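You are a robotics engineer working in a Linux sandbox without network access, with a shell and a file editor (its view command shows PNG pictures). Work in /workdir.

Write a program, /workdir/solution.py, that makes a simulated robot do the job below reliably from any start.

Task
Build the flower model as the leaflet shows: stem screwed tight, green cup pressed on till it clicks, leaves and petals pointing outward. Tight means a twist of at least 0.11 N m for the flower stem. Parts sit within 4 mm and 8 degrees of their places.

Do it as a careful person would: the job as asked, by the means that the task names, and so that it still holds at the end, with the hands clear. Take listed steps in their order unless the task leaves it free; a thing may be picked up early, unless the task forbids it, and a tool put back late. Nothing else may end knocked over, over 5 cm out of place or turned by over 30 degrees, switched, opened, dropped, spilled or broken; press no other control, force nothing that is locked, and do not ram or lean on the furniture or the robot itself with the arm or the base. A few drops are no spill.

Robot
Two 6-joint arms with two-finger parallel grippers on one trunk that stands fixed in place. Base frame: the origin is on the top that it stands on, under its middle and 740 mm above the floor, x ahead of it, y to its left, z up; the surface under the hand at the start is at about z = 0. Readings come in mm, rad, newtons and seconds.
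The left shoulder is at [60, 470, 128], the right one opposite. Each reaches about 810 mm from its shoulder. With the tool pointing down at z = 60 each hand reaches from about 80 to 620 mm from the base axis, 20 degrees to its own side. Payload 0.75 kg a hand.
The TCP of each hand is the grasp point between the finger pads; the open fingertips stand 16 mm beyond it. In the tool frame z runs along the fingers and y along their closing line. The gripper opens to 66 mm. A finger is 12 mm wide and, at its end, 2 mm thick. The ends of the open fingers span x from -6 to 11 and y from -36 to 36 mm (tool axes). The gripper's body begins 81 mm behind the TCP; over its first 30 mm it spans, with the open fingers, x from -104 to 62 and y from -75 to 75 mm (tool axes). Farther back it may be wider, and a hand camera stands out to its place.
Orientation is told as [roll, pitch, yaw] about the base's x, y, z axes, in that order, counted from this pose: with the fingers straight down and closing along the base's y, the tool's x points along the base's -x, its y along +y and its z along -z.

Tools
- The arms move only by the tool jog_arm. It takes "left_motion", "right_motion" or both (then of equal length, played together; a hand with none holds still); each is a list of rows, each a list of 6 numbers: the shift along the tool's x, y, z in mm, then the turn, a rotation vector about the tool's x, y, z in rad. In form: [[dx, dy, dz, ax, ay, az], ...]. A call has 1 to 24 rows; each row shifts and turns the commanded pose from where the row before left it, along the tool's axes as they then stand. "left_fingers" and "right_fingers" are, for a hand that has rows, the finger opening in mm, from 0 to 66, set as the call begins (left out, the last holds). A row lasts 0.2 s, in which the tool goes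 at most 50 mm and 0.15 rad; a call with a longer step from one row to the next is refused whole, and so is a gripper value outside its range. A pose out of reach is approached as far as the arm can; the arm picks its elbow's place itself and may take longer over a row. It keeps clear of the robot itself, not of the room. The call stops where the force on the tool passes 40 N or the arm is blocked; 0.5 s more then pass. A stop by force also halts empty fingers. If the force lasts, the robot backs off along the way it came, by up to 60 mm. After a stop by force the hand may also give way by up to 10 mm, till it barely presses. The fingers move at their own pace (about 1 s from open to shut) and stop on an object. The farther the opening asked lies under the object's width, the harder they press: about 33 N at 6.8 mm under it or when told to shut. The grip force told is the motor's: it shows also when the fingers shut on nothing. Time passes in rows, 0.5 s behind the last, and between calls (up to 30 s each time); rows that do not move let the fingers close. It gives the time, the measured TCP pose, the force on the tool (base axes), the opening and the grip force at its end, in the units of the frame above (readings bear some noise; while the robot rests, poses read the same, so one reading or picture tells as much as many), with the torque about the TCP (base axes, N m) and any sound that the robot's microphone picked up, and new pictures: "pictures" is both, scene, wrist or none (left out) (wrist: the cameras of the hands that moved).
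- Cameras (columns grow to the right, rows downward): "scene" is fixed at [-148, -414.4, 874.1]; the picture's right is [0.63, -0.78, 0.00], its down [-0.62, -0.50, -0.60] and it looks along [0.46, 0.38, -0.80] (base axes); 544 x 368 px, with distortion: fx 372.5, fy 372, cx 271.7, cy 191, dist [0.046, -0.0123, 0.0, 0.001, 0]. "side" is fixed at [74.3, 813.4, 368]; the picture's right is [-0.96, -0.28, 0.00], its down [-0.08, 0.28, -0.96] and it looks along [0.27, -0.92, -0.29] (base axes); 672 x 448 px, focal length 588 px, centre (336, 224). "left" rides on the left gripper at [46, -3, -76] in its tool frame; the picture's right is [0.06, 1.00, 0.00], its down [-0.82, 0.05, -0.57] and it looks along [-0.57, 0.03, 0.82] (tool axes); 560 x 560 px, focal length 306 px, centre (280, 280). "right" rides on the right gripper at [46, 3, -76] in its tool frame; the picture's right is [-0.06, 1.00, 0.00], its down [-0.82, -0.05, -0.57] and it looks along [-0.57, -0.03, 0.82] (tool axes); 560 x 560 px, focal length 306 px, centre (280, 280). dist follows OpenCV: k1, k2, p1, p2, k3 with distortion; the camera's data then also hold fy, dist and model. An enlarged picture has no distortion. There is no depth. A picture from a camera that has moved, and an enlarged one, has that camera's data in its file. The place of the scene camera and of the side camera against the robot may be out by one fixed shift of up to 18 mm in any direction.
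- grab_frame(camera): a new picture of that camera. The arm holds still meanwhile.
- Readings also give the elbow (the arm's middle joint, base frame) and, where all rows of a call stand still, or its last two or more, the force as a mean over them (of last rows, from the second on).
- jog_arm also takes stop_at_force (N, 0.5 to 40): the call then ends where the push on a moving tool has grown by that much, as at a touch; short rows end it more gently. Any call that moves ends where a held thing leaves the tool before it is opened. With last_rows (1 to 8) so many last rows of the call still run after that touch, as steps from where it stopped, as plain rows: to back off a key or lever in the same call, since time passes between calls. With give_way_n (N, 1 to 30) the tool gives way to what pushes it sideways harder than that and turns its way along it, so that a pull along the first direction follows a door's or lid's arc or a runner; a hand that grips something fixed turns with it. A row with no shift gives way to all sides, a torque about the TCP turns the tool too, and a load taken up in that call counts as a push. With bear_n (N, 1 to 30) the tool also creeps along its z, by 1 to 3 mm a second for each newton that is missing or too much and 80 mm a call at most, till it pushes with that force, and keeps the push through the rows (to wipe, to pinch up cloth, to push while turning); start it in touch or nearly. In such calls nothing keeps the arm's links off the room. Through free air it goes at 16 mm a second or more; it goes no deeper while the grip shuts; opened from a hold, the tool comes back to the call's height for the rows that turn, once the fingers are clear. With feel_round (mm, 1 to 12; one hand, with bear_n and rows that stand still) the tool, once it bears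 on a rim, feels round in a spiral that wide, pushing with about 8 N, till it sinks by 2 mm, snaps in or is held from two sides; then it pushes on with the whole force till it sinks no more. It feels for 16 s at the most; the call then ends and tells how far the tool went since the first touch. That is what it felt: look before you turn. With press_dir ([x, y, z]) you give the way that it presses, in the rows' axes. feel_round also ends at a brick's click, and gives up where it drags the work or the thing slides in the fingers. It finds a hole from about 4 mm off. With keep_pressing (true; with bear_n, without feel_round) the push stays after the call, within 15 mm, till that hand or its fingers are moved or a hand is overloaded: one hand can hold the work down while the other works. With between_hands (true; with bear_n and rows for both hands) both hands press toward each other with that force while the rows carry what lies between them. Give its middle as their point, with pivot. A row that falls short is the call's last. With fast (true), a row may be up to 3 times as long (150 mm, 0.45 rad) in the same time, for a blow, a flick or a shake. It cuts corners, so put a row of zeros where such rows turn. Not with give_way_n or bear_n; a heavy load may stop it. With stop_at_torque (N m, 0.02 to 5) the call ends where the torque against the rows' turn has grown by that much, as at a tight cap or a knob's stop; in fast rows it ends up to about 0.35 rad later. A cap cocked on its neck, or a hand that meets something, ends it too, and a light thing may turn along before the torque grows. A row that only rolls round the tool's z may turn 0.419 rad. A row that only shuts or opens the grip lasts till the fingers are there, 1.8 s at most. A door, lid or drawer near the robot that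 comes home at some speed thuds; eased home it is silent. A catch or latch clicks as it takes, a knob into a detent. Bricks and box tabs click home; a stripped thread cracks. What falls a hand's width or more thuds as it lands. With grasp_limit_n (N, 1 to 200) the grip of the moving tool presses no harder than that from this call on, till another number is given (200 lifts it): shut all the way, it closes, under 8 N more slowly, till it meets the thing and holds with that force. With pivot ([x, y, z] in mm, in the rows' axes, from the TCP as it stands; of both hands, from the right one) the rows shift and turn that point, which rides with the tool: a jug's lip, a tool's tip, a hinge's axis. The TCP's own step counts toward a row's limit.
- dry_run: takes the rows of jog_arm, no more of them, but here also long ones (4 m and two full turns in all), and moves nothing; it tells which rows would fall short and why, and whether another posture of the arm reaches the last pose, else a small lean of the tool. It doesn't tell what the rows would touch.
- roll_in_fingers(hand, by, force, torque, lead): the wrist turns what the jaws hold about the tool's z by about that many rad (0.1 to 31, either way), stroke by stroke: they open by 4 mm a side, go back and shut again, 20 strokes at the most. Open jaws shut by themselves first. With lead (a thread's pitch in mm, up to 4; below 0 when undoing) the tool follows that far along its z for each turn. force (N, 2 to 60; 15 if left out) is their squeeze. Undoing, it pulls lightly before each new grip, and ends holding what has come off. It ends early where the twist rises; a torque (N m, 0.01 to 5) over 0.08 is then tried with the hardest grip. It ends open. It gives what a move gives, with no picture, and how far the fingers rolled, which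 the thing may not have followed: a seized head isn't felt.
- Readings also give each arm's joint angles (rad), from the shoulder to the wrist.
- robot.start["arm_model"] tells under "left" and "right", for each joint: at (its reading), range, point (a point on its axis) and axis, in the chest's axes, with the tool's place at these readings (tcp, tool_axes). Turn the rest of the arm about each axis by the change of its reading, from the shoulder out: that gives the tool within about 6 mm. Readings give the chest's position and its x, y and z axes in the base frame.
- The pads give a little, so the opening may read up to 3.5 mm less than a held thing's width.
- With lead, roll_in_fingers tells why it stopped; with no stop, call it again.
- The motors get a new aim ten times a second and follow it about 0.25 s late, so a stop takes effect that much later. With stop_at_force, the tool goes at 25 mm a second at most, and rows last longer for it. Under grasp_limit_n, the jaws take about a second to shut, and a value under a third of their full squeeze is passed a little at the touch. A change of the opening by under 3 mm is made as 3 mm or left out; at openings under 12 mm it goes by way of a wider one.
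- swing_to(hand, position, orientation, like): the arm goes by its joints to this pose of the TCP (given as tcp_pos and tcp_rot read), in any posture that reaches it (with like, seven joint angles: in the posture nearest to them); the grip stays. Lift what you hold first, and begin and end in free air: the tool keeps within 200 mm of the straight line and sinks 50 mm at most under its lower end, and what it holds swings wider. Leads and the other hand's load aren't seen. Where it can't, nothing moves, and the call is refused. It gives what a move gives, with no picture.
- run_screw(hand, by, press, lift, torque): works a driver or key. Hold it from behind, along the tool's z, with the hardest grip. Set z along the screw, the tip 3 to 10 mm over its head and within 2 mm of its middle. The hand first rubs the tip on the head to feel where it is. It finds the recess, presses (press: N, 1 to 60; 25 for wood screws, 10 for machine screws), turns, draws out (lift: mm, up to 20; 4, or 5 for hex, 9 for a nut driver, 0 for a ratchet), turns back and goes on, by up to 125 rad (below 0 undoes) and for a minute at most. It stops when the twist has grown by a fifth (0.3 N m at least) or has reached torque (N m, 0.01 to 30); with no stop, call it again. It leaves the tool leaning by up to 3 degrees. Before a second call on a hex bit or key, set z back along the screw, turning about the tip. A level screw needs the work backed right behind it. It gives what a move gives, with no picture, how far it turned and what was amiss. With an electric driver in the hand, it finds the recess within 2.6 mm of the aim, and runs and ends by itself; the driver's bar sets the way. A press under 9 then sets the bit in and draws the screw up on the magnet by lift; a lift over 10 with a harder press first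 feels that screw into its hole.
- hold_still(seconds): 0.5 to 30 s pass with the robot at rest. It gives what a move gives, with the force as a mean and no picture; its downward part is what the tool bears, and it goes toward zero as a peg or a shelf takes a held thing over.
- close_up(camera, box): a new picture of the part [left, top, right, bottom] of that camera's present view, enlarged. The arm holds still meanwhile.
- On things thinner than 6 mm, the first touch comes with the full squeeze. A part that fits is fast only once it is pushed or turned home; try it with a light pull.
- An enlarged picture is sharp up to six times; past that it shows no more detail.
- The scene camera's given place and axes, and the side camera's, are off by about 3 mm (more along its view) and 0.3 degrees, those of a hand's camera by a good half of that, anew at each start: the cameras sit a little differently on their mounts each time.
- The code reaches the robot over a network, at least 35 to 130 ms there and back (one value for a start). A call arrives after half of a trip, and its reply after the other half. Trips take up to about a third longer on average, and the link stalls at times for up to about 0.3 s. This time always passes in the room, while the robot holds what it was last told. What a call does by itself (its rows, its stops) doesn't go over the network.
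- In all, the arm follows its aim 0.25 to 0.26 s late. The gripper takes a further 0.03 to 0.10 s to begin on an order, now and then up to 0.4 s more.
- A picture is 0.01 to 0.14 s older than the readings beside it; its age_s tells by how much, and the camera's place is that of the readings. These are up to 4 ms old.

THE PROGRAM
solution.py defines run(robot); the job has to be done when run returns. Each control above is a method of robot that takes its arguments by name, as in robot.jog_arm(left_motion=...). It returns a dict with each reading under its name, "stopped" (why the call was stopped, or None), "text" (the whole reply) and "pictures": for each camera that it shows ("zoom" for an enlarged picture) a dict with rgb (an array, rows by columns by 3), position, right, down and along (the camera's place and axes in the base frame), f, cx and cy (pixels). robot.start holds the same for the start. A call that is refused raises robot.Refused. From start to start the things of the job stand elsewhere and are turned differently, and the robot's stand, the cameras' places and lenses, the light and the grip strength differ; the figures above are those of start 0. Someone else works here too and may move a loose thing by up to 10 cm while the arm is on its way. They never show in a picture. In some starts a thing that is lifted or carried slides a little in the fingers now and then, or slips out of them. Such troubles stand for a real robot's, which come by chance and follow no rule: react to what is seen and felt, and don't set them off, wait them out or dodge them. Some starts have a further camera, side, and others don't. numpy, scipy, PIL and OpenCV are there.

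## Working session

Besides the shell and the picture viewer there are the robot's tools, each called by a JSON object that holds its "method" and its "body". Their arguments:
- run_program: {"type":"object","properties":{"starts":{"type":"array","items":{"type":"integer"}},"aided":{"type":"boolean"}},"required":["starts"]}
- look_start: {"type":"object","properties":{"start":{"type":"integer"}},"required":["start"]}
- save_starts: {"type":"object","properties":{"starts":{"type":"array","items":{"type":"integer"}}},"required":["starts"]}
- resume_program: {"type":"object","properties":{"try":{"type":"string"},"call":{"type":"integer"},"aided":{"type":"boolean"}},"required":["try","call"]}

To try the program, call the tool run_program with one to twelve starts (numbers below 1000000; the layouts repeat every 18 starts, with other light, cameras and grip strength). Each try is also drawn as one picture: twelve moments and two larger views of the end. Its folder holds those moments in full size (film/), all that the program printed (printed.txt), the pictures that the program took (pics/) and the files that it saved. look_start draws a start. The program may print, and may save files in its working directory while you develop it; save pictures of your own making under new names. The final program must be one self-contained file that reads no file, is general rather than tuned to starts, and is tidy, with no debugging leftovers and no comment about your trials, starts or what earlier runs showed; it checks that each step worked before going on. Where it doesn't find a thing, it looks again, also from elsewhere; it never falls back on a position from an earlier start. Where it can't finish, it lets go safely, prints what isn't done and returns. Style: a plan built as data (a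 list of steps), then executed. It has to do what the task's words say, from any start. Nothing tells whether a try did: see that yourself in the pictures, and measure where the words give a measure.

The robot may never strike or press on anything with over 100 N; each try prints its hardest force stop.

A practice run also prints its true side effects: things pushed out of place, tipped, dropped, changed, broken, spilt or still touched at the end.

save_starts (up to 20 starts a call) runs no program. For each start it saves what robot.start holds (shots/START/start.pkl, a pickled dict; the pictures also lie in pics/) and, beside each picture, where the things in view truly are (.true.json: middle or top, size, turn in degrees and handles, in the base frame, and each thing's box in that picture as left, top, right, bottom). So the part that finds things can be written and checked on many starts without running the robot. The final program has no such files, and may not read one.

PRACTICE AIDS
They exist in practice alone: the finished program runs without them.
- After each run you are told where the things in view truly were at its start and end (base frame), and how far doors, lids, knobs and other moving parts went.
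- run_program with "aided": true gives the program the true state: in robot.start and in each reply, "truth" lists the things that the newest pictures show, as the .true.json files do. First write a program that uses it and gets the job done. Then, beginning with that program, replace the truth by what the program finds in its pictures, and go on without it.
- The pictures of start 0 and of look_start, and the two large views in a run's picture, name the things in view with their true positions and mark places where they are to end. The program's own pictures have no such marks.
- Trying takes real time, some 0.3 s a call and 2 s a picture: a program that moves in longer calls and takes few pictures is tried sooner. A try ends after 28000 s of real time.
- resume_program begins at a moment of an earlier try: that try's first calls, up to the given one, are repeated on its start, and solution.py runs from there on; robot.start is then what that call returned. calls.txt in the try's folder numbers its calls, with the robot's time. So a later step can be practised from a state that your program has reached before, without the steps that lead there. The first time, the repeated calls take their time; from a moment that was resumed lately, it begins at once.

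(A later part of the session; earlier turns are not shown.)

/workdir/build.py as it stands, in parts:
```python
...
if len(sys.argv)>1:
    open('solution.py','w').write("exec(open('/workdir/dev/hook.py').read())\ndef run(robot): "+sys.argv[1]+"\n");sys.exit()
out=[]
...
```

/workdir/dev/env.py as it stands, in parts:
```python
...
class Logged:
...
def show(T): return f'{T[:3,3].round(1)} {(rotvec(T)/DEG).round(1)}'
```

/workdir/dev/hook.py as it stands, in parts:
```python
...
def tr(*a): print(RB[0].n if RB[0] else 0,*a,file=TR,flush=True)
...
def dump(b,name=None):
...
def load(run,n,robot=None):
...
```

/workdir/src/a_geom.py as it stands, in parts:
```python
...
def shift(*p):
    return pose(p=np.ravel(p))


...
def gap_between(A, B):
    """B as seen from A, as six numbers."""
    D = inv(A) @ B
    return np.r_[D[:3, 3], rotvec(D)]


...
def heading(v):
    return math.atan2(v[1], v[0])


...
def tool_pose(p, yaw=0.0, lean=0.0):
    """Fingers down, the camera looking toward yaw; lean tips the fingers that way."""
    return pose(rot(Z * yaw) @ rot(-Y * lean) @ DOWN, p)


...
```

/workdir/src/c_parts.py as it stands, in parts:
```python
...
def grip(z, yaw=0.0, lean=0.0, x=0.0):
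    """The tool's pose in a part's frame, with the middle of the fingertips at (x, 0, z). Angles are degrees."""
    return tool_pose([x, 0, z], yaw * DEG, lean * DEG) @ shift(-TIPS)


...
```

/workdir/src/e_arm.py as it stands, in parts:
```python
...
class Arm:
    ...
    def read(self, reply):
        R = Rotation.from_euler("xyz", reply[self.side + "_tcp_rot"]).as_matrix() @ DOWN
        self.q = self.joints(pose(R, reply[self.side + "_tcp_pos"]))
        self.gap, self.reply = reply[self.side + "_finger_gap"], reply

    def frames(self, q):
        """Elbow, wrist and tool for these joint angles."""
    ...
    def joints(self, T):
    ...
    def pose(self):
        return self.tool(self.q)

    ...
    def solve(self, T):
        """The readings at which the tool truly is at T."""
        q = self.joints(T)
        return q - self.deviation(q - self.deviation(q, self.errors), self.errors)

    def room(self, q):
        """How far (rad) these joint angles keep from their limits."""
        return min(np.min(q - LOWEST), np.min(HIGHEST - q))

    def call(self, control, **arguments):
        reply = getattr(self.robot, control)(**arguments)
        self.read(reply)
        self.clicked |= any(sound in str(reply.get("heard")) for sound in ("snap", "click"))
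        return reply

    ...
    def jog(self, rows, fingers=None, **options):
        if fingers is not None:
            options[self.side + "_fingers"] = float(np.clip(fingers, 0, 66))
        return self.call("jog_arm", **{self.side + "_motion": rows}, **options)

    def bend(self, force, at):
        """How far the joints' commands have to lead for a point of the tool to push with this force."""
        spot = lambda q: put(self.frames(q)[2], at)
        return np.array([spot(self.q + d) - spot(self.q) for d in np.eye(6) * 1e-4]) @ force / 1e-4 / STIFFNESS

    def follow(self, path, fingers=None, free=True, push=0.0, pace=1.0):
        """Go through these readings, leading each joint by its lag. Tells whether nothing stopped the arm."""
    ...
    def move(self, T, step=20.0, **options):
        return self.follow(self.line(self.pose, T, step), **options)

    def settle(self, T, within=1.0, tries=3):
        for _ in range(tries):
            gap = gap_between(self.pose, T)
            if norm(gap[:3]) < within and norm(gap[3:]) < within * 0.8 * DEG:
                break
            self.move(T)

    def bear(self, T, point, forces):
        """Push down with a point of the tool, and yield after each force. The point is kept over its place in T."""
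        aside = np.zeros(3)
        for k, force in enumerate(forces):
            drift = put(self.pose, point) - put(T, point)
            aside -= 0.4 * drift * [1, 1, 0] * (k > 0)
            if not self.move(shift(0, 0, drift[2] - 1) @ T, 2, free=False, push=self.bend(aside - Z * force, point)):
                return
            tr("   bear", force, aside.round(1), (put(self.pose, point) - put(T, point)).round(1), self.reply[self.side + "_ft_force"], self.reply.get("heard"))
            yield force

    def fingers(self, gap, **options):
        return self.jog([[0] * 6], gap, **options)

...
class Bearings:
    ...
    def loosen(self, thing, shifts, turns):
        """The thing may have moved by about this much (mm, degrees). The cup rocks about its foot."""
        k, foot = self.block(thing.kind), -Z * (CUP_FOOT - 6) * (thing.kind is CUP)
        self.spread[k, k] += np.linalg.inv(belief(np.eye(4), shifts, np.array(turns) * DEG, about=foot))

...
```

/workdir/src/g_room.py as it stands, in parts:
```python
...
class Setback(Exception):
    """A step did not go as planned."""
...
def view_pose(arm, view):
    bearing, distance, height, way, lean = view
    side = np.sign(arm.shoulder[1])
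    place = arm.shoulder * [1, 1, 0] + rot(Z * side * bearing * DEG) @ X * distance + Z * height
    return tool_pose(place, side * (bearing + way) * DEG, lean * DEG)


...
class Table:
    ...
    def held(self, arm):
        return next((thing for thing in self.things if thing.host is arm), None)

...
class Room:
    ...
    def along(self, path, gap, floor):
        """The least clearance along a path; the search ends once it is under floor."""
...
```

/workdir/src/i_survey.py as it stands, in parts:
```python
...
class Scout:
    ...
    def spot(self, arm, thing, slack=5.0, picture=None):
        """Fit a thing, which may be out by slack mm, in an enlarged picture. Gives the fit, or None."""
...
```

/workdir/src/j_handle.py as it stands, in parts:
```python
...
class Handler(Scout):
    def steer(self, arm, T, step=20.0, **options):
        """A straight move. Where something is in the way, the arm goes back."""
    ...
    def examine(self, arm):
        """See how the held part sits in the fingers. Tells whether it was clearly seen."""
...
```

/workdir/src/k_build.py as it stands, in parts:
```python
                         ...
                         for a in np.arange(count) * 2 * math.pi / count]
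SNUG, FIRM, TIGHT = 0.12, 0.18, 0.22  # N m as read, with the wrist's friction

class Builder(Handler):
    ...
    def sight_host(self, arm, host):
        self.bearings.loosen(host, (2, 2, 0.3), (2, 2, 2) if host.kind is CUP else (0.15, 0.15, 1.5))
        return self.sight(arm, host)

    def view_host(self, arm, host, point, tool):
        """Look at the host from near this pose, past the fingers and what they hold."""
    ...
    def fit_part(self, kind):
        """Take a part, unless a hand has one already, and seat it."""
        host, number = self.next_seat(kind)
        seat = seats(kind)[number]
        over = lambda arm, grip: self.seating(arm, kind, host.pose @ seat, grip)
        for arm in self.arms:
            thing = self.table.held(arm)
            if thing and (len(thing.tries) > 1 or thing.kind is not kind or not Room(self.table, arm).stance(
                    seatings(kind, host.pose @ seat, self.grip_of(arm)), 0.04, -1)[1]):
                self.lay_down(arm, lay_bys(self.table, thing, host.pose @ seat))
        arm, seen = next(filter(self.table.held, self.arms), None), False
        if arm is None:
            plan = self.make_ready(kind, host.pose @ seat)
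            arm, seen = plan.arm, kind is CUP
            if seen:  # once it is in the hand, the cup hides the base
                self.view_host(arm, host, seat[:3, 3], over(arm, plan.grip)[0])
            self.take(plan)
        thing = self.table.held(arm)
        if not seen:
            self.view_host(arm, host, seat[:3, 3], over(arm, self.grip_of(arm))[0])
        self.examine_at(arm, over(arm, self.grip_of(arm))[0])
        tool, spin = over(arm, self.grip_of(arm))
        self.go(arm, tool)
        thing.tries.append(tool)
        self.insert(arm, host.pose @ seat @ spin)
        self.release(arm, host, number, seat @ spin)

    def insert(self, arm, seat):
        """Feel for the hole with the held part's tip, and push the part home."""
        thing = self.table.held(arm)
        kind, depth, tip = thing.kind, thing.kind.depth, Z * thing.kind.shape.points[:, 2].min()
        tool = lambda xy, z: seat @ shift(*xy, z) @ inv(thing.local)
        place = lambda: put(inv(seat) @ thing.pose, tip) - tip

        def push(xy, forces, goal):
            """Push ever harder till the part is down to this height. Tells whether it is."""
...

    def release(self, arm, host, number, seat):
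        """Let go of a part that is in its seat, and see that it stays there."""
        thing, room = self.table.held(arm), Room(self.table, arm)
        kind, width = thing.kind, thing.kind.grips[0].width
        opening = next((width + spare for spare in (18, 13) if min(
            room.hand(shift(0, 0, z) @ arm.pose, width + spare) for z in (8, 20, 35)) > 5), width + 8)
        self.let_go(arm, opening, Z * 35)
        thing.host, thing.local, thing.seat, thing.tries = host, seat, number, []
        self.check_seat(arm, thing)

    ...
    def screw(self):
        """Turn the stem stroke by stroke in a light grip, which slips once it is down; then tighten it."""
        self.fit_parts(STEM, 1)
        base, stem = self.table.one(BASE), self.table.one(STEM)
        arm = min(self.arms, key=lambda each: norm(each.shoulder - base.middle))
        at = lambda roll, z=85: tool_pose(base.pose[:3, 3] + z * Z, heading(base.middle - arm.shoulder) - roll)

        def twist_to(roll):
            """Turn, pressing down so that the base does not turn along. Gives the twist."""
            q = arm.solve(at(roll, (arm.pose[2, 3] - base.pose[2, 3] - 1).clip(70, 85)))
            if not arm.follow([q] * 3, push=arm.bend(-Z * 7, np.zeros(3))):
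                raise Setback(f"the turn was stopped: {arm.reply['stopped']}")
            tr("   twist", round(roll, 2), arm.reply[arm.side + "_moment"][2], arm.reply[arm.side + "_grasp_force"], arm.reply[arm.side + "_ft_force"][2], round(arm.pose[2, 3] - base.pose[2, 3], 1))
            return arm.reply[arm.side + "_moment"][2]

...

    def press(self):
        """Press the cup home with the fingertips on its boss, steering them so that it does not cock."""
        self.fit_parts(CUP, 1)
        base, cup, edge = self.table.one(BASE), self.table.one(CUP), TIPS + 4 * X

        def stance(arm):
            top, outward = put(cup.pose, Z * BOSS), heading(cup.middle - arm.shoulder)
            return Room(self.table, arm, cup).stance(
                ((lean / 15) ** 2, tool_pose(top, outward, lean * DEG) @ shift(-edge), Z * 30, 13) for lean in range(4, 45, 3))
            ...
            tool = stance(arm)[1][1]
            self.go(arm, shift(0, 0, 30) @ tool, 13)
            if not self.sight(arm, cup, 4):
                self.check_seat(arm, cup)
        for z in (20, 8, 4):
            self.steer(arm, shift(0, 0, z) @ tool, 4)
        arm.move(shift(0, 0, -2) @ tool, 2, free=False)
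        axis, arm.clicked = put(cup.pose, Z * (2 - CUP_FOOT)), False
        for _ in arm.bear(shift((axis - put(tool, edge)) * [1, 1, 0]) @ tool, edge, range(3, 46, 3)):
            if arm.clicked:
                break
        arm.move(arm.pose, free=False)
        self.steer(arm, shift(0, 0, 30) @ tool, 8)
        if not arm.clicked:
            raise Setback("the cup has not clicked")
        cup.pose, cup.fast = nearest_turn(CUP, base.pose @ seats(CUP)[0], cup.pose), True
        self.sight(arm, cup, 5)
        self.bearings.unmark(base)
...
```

```bash
cd /workdir && python3 - <<'EOF'
p='/workdir/src/e_arm.py';s=open(p).read()
a=s.index('    def bear(');b=s.index('    def fingers(')
s=s[:a]+'''    def bear(self, point, pushes):
        """Push down with a point of the tool by each (pose, force) in turn, and yield after each.
        The point is steered over its place in that pose."""
        aside, drift = np.zeros(3), np.zeros(3)
        for T, force in pushes:
            aside -= 0.4 * drift * [1, 1, 0]
            lower = shift(0, 0, put(self.pose, point)[2] - put(T, point)[2] - 1) @ T
            if not self.move(lower, 2, free=False, push=self.bend(aside - Z * force, point)):
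                return
            drift = put(self.pose, point) - put(T, point)
            tr("   bear", force, aside.round(1), drift.round(1), self.reply[self.side + "_ft_force"], self.reply.get("heard"))
            yield force

'''+s[b:]
open(p,'w').write(s)
p='/workdir/src/k_build.py';s=open(p).read()
a=s.index('    def insert(');b=s.index('    def release(')
s=s[:a]+'''    def insert(self, arm, host, seat):
        """Bring the held part's tip to its hole, feel it in under a light push, and push the part home."""
        thing = self.table.held(arm)
        kind, depth, tip = thing.kind, thing.kind.depth, Z * thing.kind.shape.points[:, 2].min()
        tool = lambda xy, z: host.pose @ seat @ shift(*xy, z) @ inv(thing.local)
        place = lambda: put(inv(host.pose @ seat) @ thing.pose, tip) - tip

        def push(point, steps, goal):
            """Push toward each (place, force) in turn till the part is down to this height. Tells whether it is."""
            pushes = arm.bear(point, [(tool(xy, place()[2]), force) for xy, force in steps])
            return place()[2] < goal or any(place()[2] < goal for _ in pushes)

        for radius in FEELING:
            middle = np.zeros(2)
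            for z in (9, 6, 3):
                self.steer(arm, tool(middle, depth + z), 3)
            tr("over", radius, place().round(1))
            for _ in range(3):
                if place()[2] > depth + 0.7 and not arm.move(tool(middle, depth - 2), 2, free=False):
                    raise Setback(f"the {kind.name} met something: {arm.reply['stopped']}")
            tr("   lower", place().round(1), arm.reply[arm.side + "_ft_force"], arm.gap)
            ring = [radius * np.array([math.cos(a), math.sin(a)]) for a in np.arange(0, 6.2, 0.9 / radius)]
            steps = [(middle, force) for force in (1, 2, 3, 3, *(6, 9, 12, 14) * (kind is CUP))] + [(xy, 3) for xy in ring]
            if push(put(thing.local, tip), steps, depth - (4.5 if kind is CUP else 3.5)):
                break
            arm.move(arm.pose, free=False)
            self.steer(arm, tool(middle, depth + 12), 4)
            self.examine(arm)
            if kind is not CUP:
                self.sight_host(arm, host)
        else:
            raise Setback(f"the {kind.name} does not find its hole")
        xy = place()[:2]
        push(TIPS - 5 * Z, [(xy, force) for force in (3, 3, 3, 4, 5, 6, 7)], 5 if kind in (STEM, CUP) else 1.5)
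        arm.move(arm.pose, free=False)

'''+s[b:]
s=s.replace("self.insert(arm, host.pose @ seat @ spin)","self.insert(arm, host, seat @ spin)")
a=s.index('POKES = ');b=s.index('SNUG, FIRM')
s=s[:a]+"FEELING = (1.2, 1.2, 2.4, 3.6)  # the rings on which a hole is felt for\n"+s[b:]
s=s.replace("""        for _ in arm.bear(shift((axis - put(tool, edge)) * [1, 1, 0]) @ tool, edge, range(3, 46, 3)):
""","""        centred = shift((axis - put(tool, edge)) * [1, 1, 0]) @ tool
        for _ in arm.bear(edge, [(centred, force) for force in range(3, 46, 3)]):
""").replace("centred = shift((axis","over_stem = shift((axis").replace("[(centred, force)","[(over_stem, force)")
open(p,'w').write(s)
EOF
cat > dev/exp.py <<'EOF'
exec(open('/workdir/dev/hook.py').read())
def run(robot):
    b=load('050_start3',767,robot);seat=pickle.load(open('/workdir/runs/050_start3/seat.pkl','rb'));arm=b.arms[1]
    th=b.table.held(arm);cup=b.table.one(CUP);seat=inv(cup.pose)@seat
    for k,o in enumerate([(0,0)]*6+[(1,0),(-1,0),(0,1),(0,-1),(2,0),(0,-2)]):
        tr('TRIAL',o)
        try: b.insert(arm,cup,seat@shift(*o,0))
        except Setback as e: tr('SETBACK',e)
        tr('END',(put(inv(cup.pose@seat)@th.pose,-14*Z)+14*Z).round(1))
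        b.steer(arm,shift(0,0,26)@arm.pose,4);b.examine(arm);b.sight_host(arm,cup)
EOF
```

```text
(no output)
```

{"method": "resume_program", "body": {"try": "050_start3", "call": 767}}

```text
start 3: the program ran to its end; ended at 1207 s after 200 calls; force stops 0; side effects: flower stamen4 is still touched; picture: runs/055_start3/film.png
truly, at the start (base frame, mm): flower model base middle [306.0, -46.0, 26.0], turned -90.0 degrees; model petal middle [194.0, 283.0, 8.0], turned -30.0 degrees; model petal middle [339.0, 347.0, 11.0], turned -37.0 degrees; model petal middle [485.0, 361.0, 8.0], turned -89.0 degrees; model petal middle [189.0, 155.0, 8.0], turned 30.0 degrees; model petal middle [386.0, 148.0, 35.0], turned -90.0 degrees; model leaf middle [457.0, -356.0, 41.0], turned -90.0 degrees; model leaf middle [392.0, -357.0, 41.0], turned -90.0 degrees; model stamen middle [250.0, -211.0, 44.0], turned -90.0 degrees; model stamen middle [250.0, -253.0, 44.0], turned -90.0 degrees; model stamen middle [250.0, -295.0, 44.0], turned -90.0 degrees; model stamen middle [250.0, -337.0, 44.0], turned -90.0 degrees; model stamen middle [250.0, -379.0, 44.0], turned -90.0 degrees; model pistil middle [251.0, -158.0, 47.0], turned 36.0 degrees; flower stem middle [302.0, -246.0, 67.0], turned -90.0 degrees; sepal cup middle [396.0, -211.0, 34.0], turned -90.0 degrees
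truly, at the end (base frame, mm): flower model base middle [305.0, -42.0, 26.0], turned -94.0 degrees; model petal middle [328.0, -131.0, 185.0], turned -74.0 degrees; model petal middle [230.0, 15.0, 181.0], turned 142.0 degrees; model petal middle [394.0, -46.0, 190.0], turned -2.0 degrees; model petal middle [226.0, -93.0, 180.0], turned -146.0 degrees; model petal middle [334.0, 44.0, 187.0], turned 70.0 degrees; model leaf middle [282.0, 41.0, 50.0], turned 106.0 degrees; model leaf middle [270.0, -120.0, 50.0], turned -114.0 degrees; model stamen middle [250.0, -211.0, 44.0], turned -90.0 degrees; model stamen middle [293.0, -10.0, 194.0], turned -31.0 degrees; model stamen middle [330.0, -23.0, 196.0], turned -100.0 degrees; model stamen middle [268.0, -41.0, 219.0], turned -93.0 degrees; model stamen middle [328.0, -63.0, 196.0], turned -23.0 degrees; model pistil middle [300.0, -42.0, 214.0], turned 82.0 degrees; flower stem middle [305.0, -42.0, 91.0], turned -68.0 degrees; sepal cup middle [301.0, -35.0, 163.0], turned -164.0 degrees
```

```bash
cd /workdir && cat > dev/ins.sh <<'EOF'
#!/bin/bash
# compact view of insertions
grep -E "TRIAL|over |lower|bear|END|SETBACK|EXAMINED|spot cup|SEATED|TAKE" /workdir/runs/$1/trace.txt | sed 's/\[ */[/g; s/  */ /g; s/ *\]/]/g' | python3 -c "
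import sys,re
o=''
for l in sys.stdin:
    w=l.split();b=re.findall(r'\[[^\]]*\]',l)
    if w[1]=='TRIAL' or w[1]=='TAKE': o+='\n'+' '.join(w[:4])
    elif w[1]=='over': o+=' OVER'+b[0]
    elif w[1]=='lower': o+=' L'+b[0]
    elif w[1]=='bear': o+=' b%s%s%.0f'%(w[2],b[1],eval(b[2])[2])
    elif w[1]=='EXAMINED': o+=' EX'+b[0]
    elif w[1]=='fit': o+=' cup'+l.split('tilt')[1].split()[0]
    else: o+=' '+' '.join(w[1:])
print(o)"
EOF
bash dev/ins.sh 055_start3
```

```text
767 TRIAL (0, 0) OVER[-0.1 0.2 17.8] L[0.2 0.7 13.9] b1[0.1 0.4 -0.3]6 b2[-1. -0.9 -3.9]1 b3[0.6 1.2 -4.1]6 b3[-0.1 0.1 -7.5]5 b3[0. -0.3 -10.2]6 END [-0.7 -0.5 -0.1] EX[-0. 0.1 -0. 0.1 -0. -0.] cup1.5
780 TRIAL (0, 0) OVER[-0.5 -0.3 12.5] L[-0.5 -0.3 12.5] b1[-0. -0.1 -0.1]3 b2[0.3 -1.4 1.8]-5 b3[1.1 1.8 1.9]-5 b3[0.7 1.6 4.7]4 b3[-0.8 -2.3 5.4]-5 b3[0.7 -1.1 1.9]-1 b3[1.5 -0.2 1.9]5 b3[-1.2 0.3 1.7]4 b3[-0. 0.7 1.7]6 b3[-0.6 0.2 1.]5 b3[-0.1 0.6 -0.1]5 b3[-0.7 0.6 -1.3]4 b3[-1. 0. -1.2]3 EX[-0.1 0.1 0. 0.1 0.1 -0.] cup1.3 OVER[0.7 1.1 17.8] L[-1. 0.3 12.5] b1[-0.3 -0.4 -1.]0 b2[-0. 0.3 -2.2]-1 b3[0.1 -0.1 -5.2]3 b3[-0.9 -1.1 -9.9]6 END [-1.2 -0.8 0.3] EX[0.5 0.5 0. 0.6 -0.6 -0.] cup1.0
812 TRIAL (0, 0) OVER[0.9 -0.4 18.1] L[0.3 -0.1 14.] b1[-0.2 -0.1 -0.6]-1 b2[-0.3 -0.3 -0.6]-2 b3[-0.8 -0.5 -0.5]2 b3[0.4 -0. -0.4]6 b3[-0.3 0.5 -0.3]7 b3[-0.2 -0.1 -0.7]-3 b3[0.5 -0.4 -0.7]8 b3[1.4 -0.1 -0.7]4 b3[0.8 0.2 -1.9]4 b3[0.9 0.9 -2.7]-1 b3[-0.1 0.8 -3.2]4 b3[-0.9 0.2 -4.1]5 b3[0.6 0.2 -3.2]4 b3[0.3 0. -6.4]5 b3[0.2 0. -9.4]5 END [-0.3 -1.2 1.3] EX[-0.3 -0.3 -0. -0.3 0.3 0.] cup1.7
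835 TRIAL (0, 0) OVER[-1.8 0.9 17.5] L[-1. -0.8 10.4] b3[0.2 -0.1 -5.2]4 b3[-0. -0.6 -9.1]5 END [-1.5 -1.8 1.3] EX[0.6 0.7 -0. 0.9 -0.7 -0.] cup1.8
845 TRIAL (0, 0) OVER[-0.2 0.7 20.3] L[-0.7 0.7 13.9] b1[0.1 -0.7 0.2]4 b2[0.2 1.5 0.1]-2 b3[-1. -0.6 -4.]5 b3[-0.1 -0.3 -3.]5 b3[-0.3 -0.4 -5.4]4 b3[-0.3 -0.4 -8.3]5 b4[-0.3 -0.1 -9.1]6 END [-1.6 -1.5 1.1] EX[0.7 0.4 -0.1 0.5 -0.8 -0.] cup1.9
860 TRIAL (0, 0) OVER[1.1 0.7 18.6] L[-0.6 -0.2 10.5] b3[-0.2 -0.3 -5.1]5 b3[-0.1 -0.3 -7.2]4 b3[0. -0.1 -8.6]4 b4[0. 0. -10.1]7 END [-0.8 -0.4 0.5] EX[0.5 0.2 -0.1 0.2 -0.6 -0.] cup2.0
872 TRIAL (1, 0) OVER[-0.5 0.4 19.4] L[1.6 -0.5 14.7] b1[2. -1.2 -0.]-2 b2[0.5 -0.1 -0.2]-2 b3[0.3 -0.2 -0.2]3 b3[-2.4 -0.3 -0.2]2 b3[-2.2 1. -5.4]4 b3[-0.7 -0.2 -4.9]5 b3[-0.4 -0.4 -7.5]2 b3[0.1 -0.3 -8.8]6 END [-0.2 0.2 0.6] EX[0.1 -0. -0.1 -0.1 -0.1 -0.] cup2.2
888 TRIAL (-1, 0) OVER[-0.7 -0. 16.3] L[1. 0.4 14.4] b1[-1.1 -2.7 1.]-4 b2[1. -0.1 -4.2]1 b3[0.6 1.2 -1.8]4 b3[0.6 0.3 -4.9]4 b3[0.5 -0.2 -6.7]0 b4[-0.2 -0.5 -8.8]4 END [-0.3 0.1 3.] EX[0.1 0.1 -0.1 0.1 -0.1 0.] cup1.8
902 TRIAL (0, 1) OVER[0. 1. 17.7] L[-0.4 0.6 14.6] b1[-0.7 -0.1 -0.5]-2 b2[-0.8 0.6 -0.6]9 b3[-0.5 -0.6 -2.4]5 b3[0.2 -0.4 -2.5]4 b3[-1.1 0.1 -7.]5 b3[-0.3 0. -3.5]4 b3[0. 0.1 -6.9]5 END [-0.4 0.8 0.9] EX[-0. -0.1 -0.1 -0.1 0.1 -0.] cup1.7
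917 TRIAL (0, -1) OVER[0.3 -1.4 17.] L[0.4 0.6 10.4] b3[-0.2 1.2 -1.9]5 b3[-0.4 0.5 -5.5]5 b3[0.5 0.8 -9.3]5 END [0.8 0.7 2.9] EX[-0. -0.1 -0. -0.2 0.1 0.] cup1.4
928 TRIAL (2, 0) OVER[-0.2 1.5 16.5] L[0. -0.2 14.6] b1[0.2 -0.9 -0.]-4 b2[-0. 0.4 -1.1]13 b3[-0. -0.5 -0.9]8 b3[-0. -0.7 -0.9]3 b3[-1.3 -0.5 -0.9]-0 b3[0.4 0.2 -1.]-2 b3[2. 0.5 -0.8]12 b3[0.7 -1.5 -1.2]5 b3[-2.1 0.4 -5.2]-4 b3[1. 0. -3.]5 b3[0.6 -0.6 -5.4]7 b3[0.2 -0.7 -6.3]5 b4[0.2 -0.7 -8.8]6 END [-1.3 -0.1 0.8] EX[-0.1 -0.4 0. -0.5 0.2 -0.] cup2.9
949 TRIAL (0, -2) OVER[-1.2 -0.4 15.6] L[0.7 0.1 14.5] b1[1.1 0.2 0.]-2 b2[0.7 -0.4 -0.3]10 b3[0.5 -0.3 -0.3]5 b3[0.2 -0.1 -0.5]4 b3[-1.1 0.2 -0.5]1 b3[0.2 1.4 -1.]-0 b3[-0.4 0. -4.5]5 b3[0.4 0.4 -3.7]5 b3[0.5 0.5 -7.8]4 b3[0.4 0.1 -9.7]3 END [-0.5 -0.8 0.4] EX[-0.2 0. -0. -0. 0.2 -0.] cup3.8
```

```bash
cd /workdir && head -18 runs/052_start3/calls.log | sed 's/ {.*} pos/ /' | cut -c1-130; grep -n "" runs/049_start3/calls.log | sed -n '246,279p' | sed 's/^[0-9]*://; s/jog_arm//; s/right_//g' | cut -c1-175
```

```text
768 t=1025.0 jog_arm  [273.9, -42.9, 269.8] F [-6.0, -11.8, -8.4] M [0.21, -0.02, -0.01] gap 11.7 32.6 | 
769 t=1025.8 jog_arm  [273.9, -42.8, 269.9] F [-5.6, -11.7, -6.7] M [0.23, -0.03, 0.08] gap 11.7 32.4 | 
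770 t=1026.5 jog_arm  [273.9, -42.7, 270.0] F [-5.8, -11.4, -7.0] M [0.2, 0.02, 0.04] gap 11.7 33.0 | 
771 t=1027.3 jog_arm  [273.9, -42.7, 270.0] F [-4.6, -9.8, -6.0] M [0.18, -0.02, 0.02] gap 11.7 33.0 | 
772 t=1028.1 jog_arm  [273.9, -42.6, 270.1] F [-3.5, -9.3, -5.7] M [0.18, -0.01, 0.02] gap 11.7 33.2 | 
773 t=1029.2 hold_still  [273.9, -42.6, 270.1] F [-4.2, -9.0, -6.0] M [0.16, -0.03, 0.0] gap 11.7 33.2 | 
774 t=1030.2 hold_still  [273.9, -42.5, 270.2] F [-3.5, -8.2, -5.4] M [0.17, 0.01, 0.05] gap 11.7 33.4 | 
775 t=1031.0 jog_arm  [273.9, -42.4, 270.2] F [-3.6, -8.2, -4.6] M [0.18, 0.01, 0.02] gap 11.7 33.1 | 
776 t=1031.8 jog_arm  [273.9, -42.4, 270.2] F [-3.4, -7.7, -4.4] M [0.15, 0.03, 0.02] gap 11.7 32.9 | 
777 t=1032.5 jog_arm  [273.9, -42.4, 270.2] F [-2.8, -7.5, -3.7] M [0.12, 0.0, 0.03] gap 11.7 32.7 | 
778 t=1033.4 jog_arm  [274.1, -42.4, 270.4] F [0.0, -2.7, -0.9] M [0.07, 0.03, 0.01] gap 11.7 33.2 | 
779 t=1034.2 jog_arm  [274.1, -42.4, 270.3] F [0.4, 2.7, 2.2] M [0.0, 0.09, -0.03] gap 11.7 33.5 | 
780 t=1035.0 jog_arm  [274.1, -42.4, 270.2] F [1.6, 2.3, 1.9] M [-0.04, 0.05, 0.03] gap 11.7 33.4 | 
781 t=1036.4 jog_arm  [274.0, -42.4, 270.1] F [1.2, 2.0, 2.0] M [-0.01, 0.09, -0.04] gap 11.7 32.9 | 
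782 t=1037.7 jog_arm  [274.0, -42.4, 269.9] F [0.9, 1.2, 0.8] M [0.01, 0.07, 0.02] gap 11.7 32.6 | 
783 t=1039.1 jog_arm  [273.8, -42.4, 269.9] F [0.0, 0.9, 1.9] M [-0.04, 0.06, -0.01] gap 11.7 32.8 | 
784 t=1040.5 jog_arm  [273.8, -42.4, 269.8] F [0.5, 1.1, 1.3] M [-0.02, 0.08, 0.04] gap 11.7 32.9 | 
785 t=1041.9 jog_arm  [273.7, -42.4, 269.7] F [0.4, 0.7, 0.4] M [-0.02, 0.08, 0.02] gap 11.7 32.5 | 
246 t=367.5  {'motion': 1, 'grasp_limit_n': 15, 'fingers': 0.0} pos [306.0, -49.1, 117.3] F [6.6, 11.9, -0.4] M [-0.1, -0.05, -0.05] gap 17.2 12.6 | 
247 t=369.7  {'motion': 8} pos [302.0, -47.4, 117.8] F [2.0, 8.7, 0.4] M [0.41, -0.15, 0.12] gap 17.4 12.8 | 
248 t=371.9  {'motion': 8} pos [305.9, -49.5, 116.1] F [-2.7, -1.8, 5.7] M [0.13, -0.16, 0.19] gap 17.3 13.0 | 
249 t=372.9  {'motion': 2, 'grasp_limit_n': 18, 'fingers': 0.0} pos [305.9, -49.5, 116.1] F [-0.1, 0.3, 7.3] M [0.02, -0.16, 0.23] gap 17.2 16.2 | 
250 t=374.0  {'motion': 3} pos [305.9, -49.4, 115.4] F [2.8, 5.9, 15.4] M [-0.21, -0.02, 0.15] gap 17.3 17.3 | 
251 t=375.0  {'motion': 2, 'grasp_limit_n': 21, 'fingers': 0.0} pos [306.0, -49.4, 115.4] F [2.9, 5.0, 14.5] M [-0.23, -0.1, 0.18] gap 17.2 20.0 | 
252 t=376.2  {'motion': 3} pos [305.9, -49.6, 114.9] F [-2.9, -1.3, 11.7] M [0.2, -0.04, 0.12] gap 17.3 19.0 | 
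253 t=377.0  {'motion': 1} pos [305.7, -49.6, 114.9] F [-3.5, -4.5, 1.7] M [0.33, -0.13, 0.1] gap 17.3 19.2 | 
254 t=377.9  {'motion': 1, 'fingers': 34.0} pos [309.8, -52.7, 114.0] F [1.0, 1.9, 3.0] M [-0.06, -0.07, 0.04] gap 34.3 0.1 | 
255 t=381.1  {'motion': 13} pos [307.4, -51.5, 120.0] F [4.6, 6.5, -1.1] M [-0.24, 0.03, 0.0] gap 34.3 0.1 | 
256 t=381.9  {'motion': 1} pos [308.8, -52.8, 115.6] F [-5.4, -9.6, -2.5] M [0.21, -0.04, 0.03] gap 34.3 0.0 | 
257 t=382.7  {'motion': 1} pos [308.4, -49.6, 116.6] F [3.9, 5.9, -1.5] M [-0.23, 0.03, 0.0] gap 34.3 0.2 | 
258 t=383.4  {'motion': 1} pos [306.5, -51.6, 118.2] F [4.8, 7.7, -0.5] M [0.13, -0.17, 0.0] gap 34.3 0.0 | 
259 t=385.2  {'motion': 1, 'grasp_limit_n': 15, 'fingers': 0.0} pos [304.7, -49.4, 118.0] F [4.1, 9.2, 0.2] M [0.19, -0.28, 0.02] gap 17.2 12.7 | 
260 t=387.4  {'motion': 8} pos [301.5, -44.8, 117.4] F [-4.9, -2.5, 6.3] M [0.21, -0.07, 0.09] gap 17.3 13.8 | 
261 t=389.6  {'motion': 8} pos [306.1, -48.1, 113.6] F [3.0, 10.0, 10.8] M [0.1, -0.07, 0.12] gap 17.3 13.1 | 
262 t=392.3  {'motion': 8} pos [302.8, -51.5, 111.1] F [-0.5, 2.8, 11.4] M [-0.05, 0.08, 0.17] gap 16.8 15.7 | 
263 t=393.2  {'motion': 2, 'grasp_limit_n': 18, 'fingers': 0.0} pos [302.8, -51.5, 111.1] F [-0.2, 1.5, 11.8] M [-0.05, 0.07, 0.18] gap 16.8 15.4 | 
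264 t=395.0  {'motion': 3} pos [301.8, -51.6, 110.9] F [-0.5, 2.7, 5.9] M [-0.14, 0.16, 0.02] gap 16.5 15.8 | 
265 t=395.8  {'motion': 1} pos [301.7, -51.6, 110.9] F [-2.6, -2.2, -0.7] M [-0.05, 0.33, 0.0] gap 16.4 15.5 | 
266 t=396.7  {'motion': 1, 'fingers': 34.0} pos [308.8, -53.7, 110.9] F [1.1, 1.7, 0.9] M [-0.12, 0.18, 0.01] gap 34.5 0.1 | 
267 t=401.3  {'motion': 19} pos [309.8, -52.4, 115.9] F [-5.5, -8.6, -2.3] M [0.21, -0.1, -0.02] gap 34.5 0.0 | 
268 t=402.1  {'motion': 1} pos [308.3, -51.0, 116.6] F [8.3, 10.9, 0.7] M [-0.21, 0.05, 0.06] gap 34.5 0.0 | 
269 t=403.9  {'motion': 1, 'grasp_limit_n': 15, 'fingers': 0.0} pos [306.7, -48.9, 117.3] F [5.0, 8.3, 0.1] M [0.12, -0.05, -0.01] gap 17.2 12.9 | 
270 t=406.1  {'motion': 8} pos [303.3, -46.4, 117.1] F [-4.3, -2.8, 5.6] M [0.16, -0.14, 0.1] gap 17.3 13.6 | 
271 t=408.2  {'motion': 8} pos [306.0, -49.5, 115.5] F [-2.9, -1.9, 7.6] M [0.12, 0.02, 0.15] gap 17.3 13.1 | 
272 t=409.2  {'motion': 2, 'grasp_limit_n': 18, 'fingers': 0.0} pos [306.0, -49.5, 115.5] F [-3.5, -3.5, 5.6] M [0.19, -0.23, 0.2] gap 17.2 16.3 | 
273 t=410.4  {'motion': 3} pos [306.1, -49.3, 114.7] F [1.8, 4.6, 15.3] M [-0.27, -0.05, 0.15] gap 17.3 16.7 | 
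274 t=411.4  {'motion': 2, 'grasp_limit_n': 21, 'fingers': 0.0} pos [306.1, -49.3, 114.7] F [0.9, 2.8, 13.5] M [-0.15, -0.13, 0.06] gap 17.2 19.7 | 
275 t=412.5  {'motion': 3} pos [306.0, -49.6, 114.4] F [4.1, 9.4, 14.6] M [-0.08, 0.13, 0.15] gap 17.3 19.1 | 
276 t=413.5  {'motion': 2, 'grasp_limit_n': 25, 'fingers': 0.0} pos [306.0, -49.6, 114.4] F [4.6, 9.5, 13.5] M [-0.12, 0.12, 0.13] gap 17.3 19.8 | 
277 t=414.7  {'motion': 3} pos [305.9, -49.6, 114.2] F [-5.4, -6.9, 5.6] M [0.17, -0.22, 0.11] gap 17.2 19.9 | 
278 t=415.5  {'motion': 1} pos [305.9, -49.6, 114.2] F [-3.1, -4.2, 1.1] M [-0.08, -0.05, 0.13] gap 17.2 20.0 | 
279 t=416.4  {'motion': 1, 'fingers': 34.0} pos [308.0, -50.9, 114.1] F [-2.6, -3.6, -1.0] M [-0.01, -0.1, 0.05] gap 34.2 0.0 | 
```

```bash
cd /workdir && cat > dev/exp.py <<'EOF'
exec(open('/workdir/dev/hook.py').read())
def run(robot):
    b=load('049_start3',285,robot);base=b.table.one(BASE);arm=b.arms[1];out=open('out.txt','w')
    at = lambda roll, z=85: tool_pose(base.pose[:3, 3] + z * Z, heading(base.middle - arm.shoulder) - roll)
    def truth():
        r=arm.call('jog_arm',right_motion=[[0]*6],pictures='scene');t={x['name']:x for x in r['truth']}
        return [(t[n].get('yaw'),t[n].get('centre')) for n in('flower stem','flower model base') if n in t],r['right_moment'][2]
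    b.go(arm,at(-1,150),34);b.steer(arm,at(-1),10);arm.settle(at(-1),0.7)
    print(arm.call('jog_arm',right_motion=[[0]*6],pictures='scene')['truth'][:1],file=out)
    arm.fingers(0,grasp_limit_n=200);roll=-1
    for k in range(30):
        roll+=0.015 if k<8 else 0.04
        q = arm.solve(at(roll, (arm.pose[2, 3] - base.pose[2, 3] - 1).clip(70, 85)))
        arm.follow([q]*3, push=arm.bend(-Z * (7 if k<20 else 14), np.zeros(3)))
        M=[arm.reply['right_moment'][2]]+[arm.jog([[0]*6])['right_moment'][2] for _ in range(2)];t,m=truth()
        print(k,'%.1f'%((roll+1)/DEG),'lag %.2f'%((arm.aim-arm.q)[5]/DEG),M+[m],'%.3f'%np.mean(M+[m]),arm.reply['right_ft_force'][2],t,arm.reply.get('heard') or '',file=out,flush=True)
EOF
```

```text
(no output)
```

{"method": "resume_program", "body": {"try": "049_start3", "call": 285, "aided": true}}

```text
start 3: the program ran to its end; ended at 538 s after 126 calls; force stops 0; side effects: flower stem is still touched; picture: runs/056_start3/film.png
truly, at the start (base frame, mm): flower model base middle [306.0, -46.0, 26.0], turned -90.0 degrees; model petal middle [194.0, 283.0, 8.0], turned -30.0 degrees; model petal middle [339.0, 347.0, 11.0], turned -37.0 degrees; model petal middle [485.0, 361.0, 8.0], turned -89.0 degrees; model petal middle [189.0, 155.0, 8.0], turned 30.0 degrees; model petal middle [386.0, 148.0, 35.0], turned -90.0 degrees; model leaf middle [457.0, -356.0, 41.0], turned -90.0 degrees; model leaf middle [392.0, -357.0, 41.0], turned -90.0 degrees; model stamen middle [250.0, -211.0, 44.0], turned -90.0 degrees; model stamen middle [250.0, -253.0, 44.0], turned -90.0 degrees; model stamen middle [250.0, -295.0, 44.0], turned -90.0 degrees; model stamen middle [250.0, -337.0, 44.0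], turned -90.0 degrees; model stamen middle [250.0, -379.0, 44.0], turned -90.0 degrees; model pistil middle [251.0, -158.0, 47.0], turned 36.0 degrees; flower stem middle [302.0, -246.0, 67.0], turned -90.0 degrees; sepal cup middle [396.0, -211.0, 34.0], turned -90.0 degrees
truly, at the end (base frame, mm): flower model base middle [305.0, -41.0, 26.0], turned -95.0 degrees; model petal middle [195.0, 283.0, 8.0], turned -29.0 degrees; model petal middle [339.0, 348.0, 9.0], turned -33.0 degrees; model petal middle [485.0, 362.0, 8.0], turned -89.0 degrees; model petal middle [189.0, 156.0, 8.0], turned 30.0 degrees; model petal middle [387.0, 149.0, 35.0], turned -90.0 degrees; model leaf middle [457.0, -355.0, 41.0], turned -90.0 degrees; model leaf middle [392.0, -355.0, 41.0], turned -90.0 degrees; model stamen middle [250.0, -210.0, 44.0], turned -90.0 degrees; model stamen middle [250.0, -252.0, 44.0], turned -90.0 degrees; model stamen middle [250.0, -294.0, 44.0], turned -90.0 degrees; model stamen middle [250.0, -336.0, 44.0], turned -90.0 degrees; model stamen middle [250.0, -378.0, 44.0], turned -90.0 degrees; model pistil middle [251.0, -157.0, 47.0], turned 36.0 degrees; flower stem middle [305.0, -41.0, 91.0], turned -68.0 degrees; sepal cup middle [397.0, -210.0, 34.0], turned -90.0 degrees
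```

```bash
cd /workdir && cat runs/056_start3/out.txt | sed 's/  */ /g' | cut -c1-300; grep heard runs/056_start3/calls.log | cut -c1-200
```

```text
[{'name': 'flower model base', 'centre': [305.0, -42.0, 26.0], 'size': [132.0, 132.0, 36.0], 'yaw': -94.0, 'tilt': 0, 'foot_top_z': [8.0, 44.0]}]
0 0.9 lag 0.87 [0.19, 0.16, 0.13, 0.16] 0.160 -0.2 [(-68.0, [305.0, -42.0, 91.0]), (-94.0, [305.0, -42.0, 26.0])] 
1 1.7 lag 1.35 [0.27, 0.22, 0.21, 0.18] 0.220 8.6 [(-68.0, [305.0, -42.0, 91.0]), (-94.0, [305.0, -42.0, 26.0])] 
2 2.6 lag 1.40 [0.26, 0.28, 0.3, 0.26] 0.275 15.8 [(-68.0, [305.0, -42.0, 91.0]), (-94.0, [305.0, -42.0, 26.0])] 
3 3.4 lag 1.40 [0.3, 0.26, 0.24, 0.22] 0.255 15.3 [(-68.0, [305.0, -42.0, 91.0]), (-94.0, [305.0, -42.0, 26.0])] 
4 4.3 lag 1.12 [0.2, 0.15, 0.15, 0.11] 0.152 9.7 [(-68.0, [305.0, -42.0, 91.0]), (-94.0, [305.0, -42.0, 26.0])] 
5 5.2 lag 1.29 [0.19, 0.2, 0.18, 0.18] 0.188 4.5 [(-68.0, [305.0, -42.0, 91.0]), (-94.0, [305.0, -42.0, 26.0])] 
6 6.0 lag 1.51 [0.21, 0.25, 0.2, 0.22] 0.220 9.6 [(-68.0, [305.0, -42.0, 91.0]), (-94.0, [305.0, -42.0, 26.0])] 
7 6.9 lag 1.33 [0.24, 0.25, 0.24, 0.25] 0.245 12.0 [(-68.0, [305.0, -42.0, 91.0]), (-94.0, [305.0, -42.0, 26.0])] 
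8 9.2 lag 1.26 [0.2, 0.17, 0.16, 0.19] 0.180 10.9 [(-68.0, [305.0, -42.0, 91.0]), (-94.0, [305.0, -42.0, 26.0])] 
9 11.5 lag 1.02 [0.2, 0.19, 0.15, 0.17] 0.178 14.4 [(-68.0, [305.0, -42.0, 91.0]), (-94.0, [305.0, -42.0, 26.0])] 
10 13.8 lag 0.30 [0.1, 0.14, 0.05, 0.03] 0.080 7.1 [(-68.0, [305.0, -41.0, 91.0]), (-94.0, [305.0, -42.0, 26.0])] 
11 16.0 lag 0.76 [0.12, 0.15, 0.13, 0.12] 0.130 15.1 [(-68.0, [305.0, -41.0, 91.0]), (-94.0, [305.0, -42.0, 26.0])] 
12 18.3 lag 0.92 [0.17, 0.15, 0.15, 0.16] 0.158 12.6 [(-68.0, [305.0, -41.0, 91.0]), (-94.0, [305.0, -41.0, 26.0])] 
13 20.6 lag 1.33 [0.23, 0.18, 0.2, 0.22] 0.208 12.2 [(-68.0, [305.0, -41.0, 91.0]), (-94.0, [305.0, -41.0, 26.0])] 
14 22.9 lag 1.77 [0.34, 0.29, 0.28, 0.26] 0.292 13.1 [(-68.0, [305.0, -41.0, 91.0]), (-94.0, [305.0, -41.0, 26.0])] 
15 25.2 lag 2.12 [0.36, 0.33, 0.34, 0.38] 0.353 13.6 [(-68.0, [305.0, -41.0, 91.0]), (-95.0, [305.0, -41.0, 26.0])] 
16 27.5 lag 1.80 [0.32, 0.35, 0.28, 0.27] 0.305 10.4 [(-68.0, [305.0, -41.0, 91.0]), (-95.0, [305.0, -41.0, 26.0])] 
17 29.8 lag 1.88 [0.31, 0.31, 0.31, 0.29] 0.305 13.9 [(-68.0, [305.0, -41.0, 91.0]), (-95.0, [305.0, -41.0, 26.0])] 
18 32.1 lag 1.55 [0.33, 0.28, 0.29, 0.25] 0.288 14.7 [(-68.0, [305.0, -41.0, 91.0]), (-95.0, [305.0, -41.0, 26.0])] 
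19 34.4 lag 1.49 [0.23, 0.29, 0.24, 0.21] 0.242 14.7 [(-68.0, [305.0, -41.0, 91.0]), (-95.0, [305.0, -41.0, 26.0])] 
20 36.7 lag 1.37 [0.21, 0.23, 0.19, 0.17] 0.200 16.1 [(-68.0, [305.0, -41.0, 91.0]), (-95.0, [305.0, -41.0, 26.0])] 
21 39.0 lag 0.83 [0.14, 0.16, 0.13, 0.13] 0.140 15.3 [(-68.0, [305.0, -41.0, 91.0]), (-95.0, [305.0, -41.0, 26.0])] 
22 41.3 lag 0.91 [0.13, 0.13, 0.13, 0.14] 0.133 15.7 [(-68.0, [305.0, -42.0, 91.0]), (-95.0, [305.0, -41.0, 26.0])] 
23 43.5 lag 0.93 [0.18, 0.14, 0.14, 0.17] 0.158 7.6 [(-68.0, [305.0, -42.0, 91.0]), (-95.0, [305.0, -41.0, 26.0])] 
24 45.8 lag 0.71 [0.16, 0.16, 0.13, 0.1] 0.138 11.4 [(-68.0, [305.0, -42.0, 91.0]), (-95.0, [305.0, -41.0, 26.0])] 
25 48.1 lag 0.85 [0.18, 0.15, 0.12, 0.11] 0.140 13.0 [(-68.0, [305.0, -41.0, 91.0]), (-95.0, [305.0, -41.0, 26.0])] 
26 50.4 lag 0.88 [0.23, 0.19, 0.15, 0.14] 0.178 20.4 [(-68.0, [305.0, -41.0, 91.0]), (-95.0, [305.0, -41.0, 26.0])] 
27 52.7 lag 1.71 [0.31, 0.27, 0.3, 0.31] 0.298 10.9 [(-68.0, [305.0, -42.0, 91.0]), (-95.0, [305.0, -41.0, 26.0])] 
28 55.0 lag 1.64 [0.26, 0.29, 0.26, 0.24] 0.263 13.9 [(-68.0, [305.0, -41.0, 91.0]), (-95.0, [305.0, -41.0, 26.0])] 
29 57.3 lag 2.12 [0.36, 0.36, 0.37, 0.34] 0.357 10.3 [(-68.0, [305.0, -41.0, 91.0]), (-95.0, [305.0, -41.0, 26.0])] 
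```

```bash
cd /workdir && python3 - <<'EOF'
p='/workdir/src/e_arm.py';s=open(p).read()
s=s.replace('''        aside, drift = np.zeros(3), np.zeros(3)
        for T, force in pushes:
            aside -= 0.4 * drift * [1, 1, 0]
            lower = shift(0, 0, put(self.pose, point)[2] - put(T, point)[2] - 1) @ T
''','''        aside, drift, level = np.zeros(3), np.zeros(3), math.inf
        for T, force in pushes:
            aside -= 0.4 * drift * [1, 1, 0]
            level = min(level, put(self.pose, point)[2] - 1)
            lower = shift(0, 0, level - put(T, point)[2]) @ T
''')
s=s.replace('''    def fingers(self, gap, **options):''','''    def twist(self, readings=1):
        """The mean of some readings of the torque about the upright, the last move's first."""
        replies = [self.reply] + [self.jog([[0] * 6]) for _ in range(readings - 1)]
        return np.mean([reply[self.side + "_moment"][2] for reply in replies])

    def fingers(self, gap, **options):''')
open(p,'w').write(s)
p='/workdir/src/k_build.py';s=open(p).read()
s=s.replace('''            for _ in range(3):
                if place()[2] > depth + 0.7 and not arm.move(tool(middle, depth - 2), 2, free=False):
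                    raise Setback(f"the {kind.name} met something: {arm.reply['stopped']}")
''','''            if place()[2] > depth + 0.7 and not arm.move(tool(middle, depth - 2), 2, free=False):
                raise Setback(f"the {kind.name} met something: {arm.reply['stopped']}")
''')
s=s.replace("SNUG, FIRM, TIGHT = 0.12, 0.18, 0.22  # N m as read, with the wrist's friction","SNUG, TIGHT = 0.11, 0.2  # N m as read, of which about 0.05 is the wrist's friction")
a=s.index('        def twist_to(roll):');b=s.index('    def press(')
s=s[:a]+'''        def twist_to(roll, readings=1):
            """Turn, pressing down so that the base does not turn along. Gives the twist."""
            q = arm.solve(at(roll, (arm.pose[2, 3] - base.pose[2, 3] - 1).clip(70, 85)))
            if not arm.follow([q] * 3, push=arm.bend(-Z * 7, np.zeros(3))):
                raise Setback(f"the turn was stopped: {arm.reply['stopped']}")
            tr("   twist", round(roll, 2), arm.reply[arm.side + "_moment"][2], arm.reply[arm.side + "_grasp_force"], arm.reply[arm.side + "_ft_force"][2], round(arm.pose[2, 3] - base.pose[2, 3], 1))
            return arm.twist(readings)

        def tighten(roll):
            """Turn on by small steps in the full grip. Tells whether the twist grew to tight."""
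            arm.jog([[0] * 6] * 2, 0, grasp_limit_n=200)
            most = 0.0
            for step in range(1, 17):
                most = max(most, twist_to(roll + 0.022 * step, 3))
                tr("   most", round(most, 3))
                if most >= TIGHT or step >= 3 and most < SNUG:
                    break
            return most >= TIGHT

        self.go(arm, at(-2.2, 150), 34)
        self.view_host(arm, base, 85 * Z, at(-2.2, 150))
        self.go(arm, at(-2.2, 150))
        self.steer(arm, at(-2.2), 10)
        tight = 0
        try:
            for _ in range(14):
                arm.follow([arm.solve(at(-2.2))])
                arm.settle(at(-2.2), 0.7)
                arm.fingers(0, grasp_limit_n=15)
                rolls = (roll for roll in np.linspace(-2.2, 2.0, 6)[1:] if twist_to(roll) > SNUG)
                roll = -2.2 if tight else next(rolls, None)
                tight = tight + 1 if roll is not None and tighten(roll) else 0
                if tight == 2:
                    break
                arm.move(arm.pose, free=False)
                arm.fingers(34)
        finally:
            arm.move(arm.pose, free=False)
            arm.fingers(34)
            self.steer(arm, shift(0, 0, 65) @ arm.pose, 12)
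        self.bearings.loosen(base, (1, 1, 0.1), (0.1, 0.1, 10))
        self.view_host(arm, base, 85 * Z, at(-2.2, 150))
        found = self.spot(arm, stem, 3)
        tr("SCREWED", tight, found and show(inv(base.pose) @ found.pose))
        if tight < 2 or found and (inv(base.pose) @ found.pose)[2, 3] > 3:
            raise Setback("the stem is not tight")
        stem.fast = True

'''+s[b:]
s=s.replace('''"""Turn the stem stroke by stroke in a light grip, which slips once it is down; then tighten it."""''','''"""Turn the stem stroke by stroke in a light grip, which slips once it is down; then tighten it twice."""''')
open(p,'w').write(s)
EOF
cat > dev/exp.py <<'EOF'
exec(open('/workdir/dev/hook.py').read())
def run(robot):
    R=RB[0]=Logged(robot);b=Builder(R);arm=b.arms[0];out=open('out.txt','w')
    arm.follow([arm.solve(view_pose(arm,HOME))],40)
    A=arm.frames(arm.aim)[2];rng=np.random.default_rng(0);data=[];k=0
    while len(data)<700:
        a=rng.uniform(-80,0)*DEG;r=rng.uniform(130,260)
        T=tool_pose([60+r*math.cos(a),470+r*math.sin(a),rng.uniform(15,50)],rng.uniform(-180,180)*DEG,rng.uniform(-50,50)*DEG)
        q=arm.joints(T)
        if arm.room(q)<0.05: continue
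        q1=arm.joints(shift(rot(Z*a)@X*60+Z*120)@T)
        W=[arm.frames(arm.aim+(q1-arm.aim)*s)[2] for s in(0,.25,.5,.75,1)]+[T]
        rep=robot.dry_run(left_motion=[gap_between(U,V).tolist() for U,V in zip(W,W[1:])])
        if k<3 or k%100==0: print({x:v for x,v in rep.items() if x!='pictures'},file=out)
        k+=1;data.append((T,q,rep['text']))
    pickle.dump(data,open('dry.pkl','wb'))
EOF
python3 - <<'EOF'
import json,glob
for st in range(18):
    th={}
    for f in glob.glob(f'/workdir/shots/{st}/pics/*.true.json'):
        for t in json.load(open(f))['things']: th[(t['name'],tuple(t['centre']))]=t
    import math
    s=''
    for t in th.values():
        c=t['centre'];d=min(math.hypot(c[0]-60,c[1]-470),math.hypot(c[0]-60,c[1]+470))
        if d<215 and t['name'].split()[-1] in('petal','leaf','stamen','pistil'): s+=f" {t['name'][6:]} {[int(x) for x in c]} yaw{t['yaw']:.0f} d{d:.0f};"
    print(st,s)
EOF
```

```text
0  petal [213, 347, 5] yaw25 d196;
1  petal [126, 320, 4] yaw-31 d164;
2 
3  stamen [250, -379, 44] yaw-90 d211;
4  petal [203, 331, 6] yaw-112 d199;
5 
6  petal [20, 270, 4] yaw-89 d204; petal [228, 347, 13] yaw-110 d208; stamen [202, -344, 44] yaw-90 d190;
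7  pistil [220, -485, 11] yaw-174 d161;
8 
9  petal [223, 445, 7] yaw-146 d165; leaf [188, -304, 3] yaw-67 d210;
10  pistil [101, -333, 11] yaw-88 d143;
11  petal [213, 323, 10] yaw-83 d212; stamen [240, -361, 44] yaw-89 d210;
12  petal [210, 334, 35] yaw-90 d202; stamen [203, -313, 44] yaw-90 d212; pistil [221, -446, 11] yaw5 d163;
13  petal [128, 280, 4] yaw-149 d202;
14  petal [128, 319, 4] yaw-95 d166;
15  petal [199, 316, 15] yaw4 d207; stamen [247, -365, 44] yaw-89 d214; pistil [211, -376, 47] yaw107 d178;
16  petal [258, 398, 14] yaw-45 d211;
17  petal [203, 389, 11] yaw-54 d164;
```

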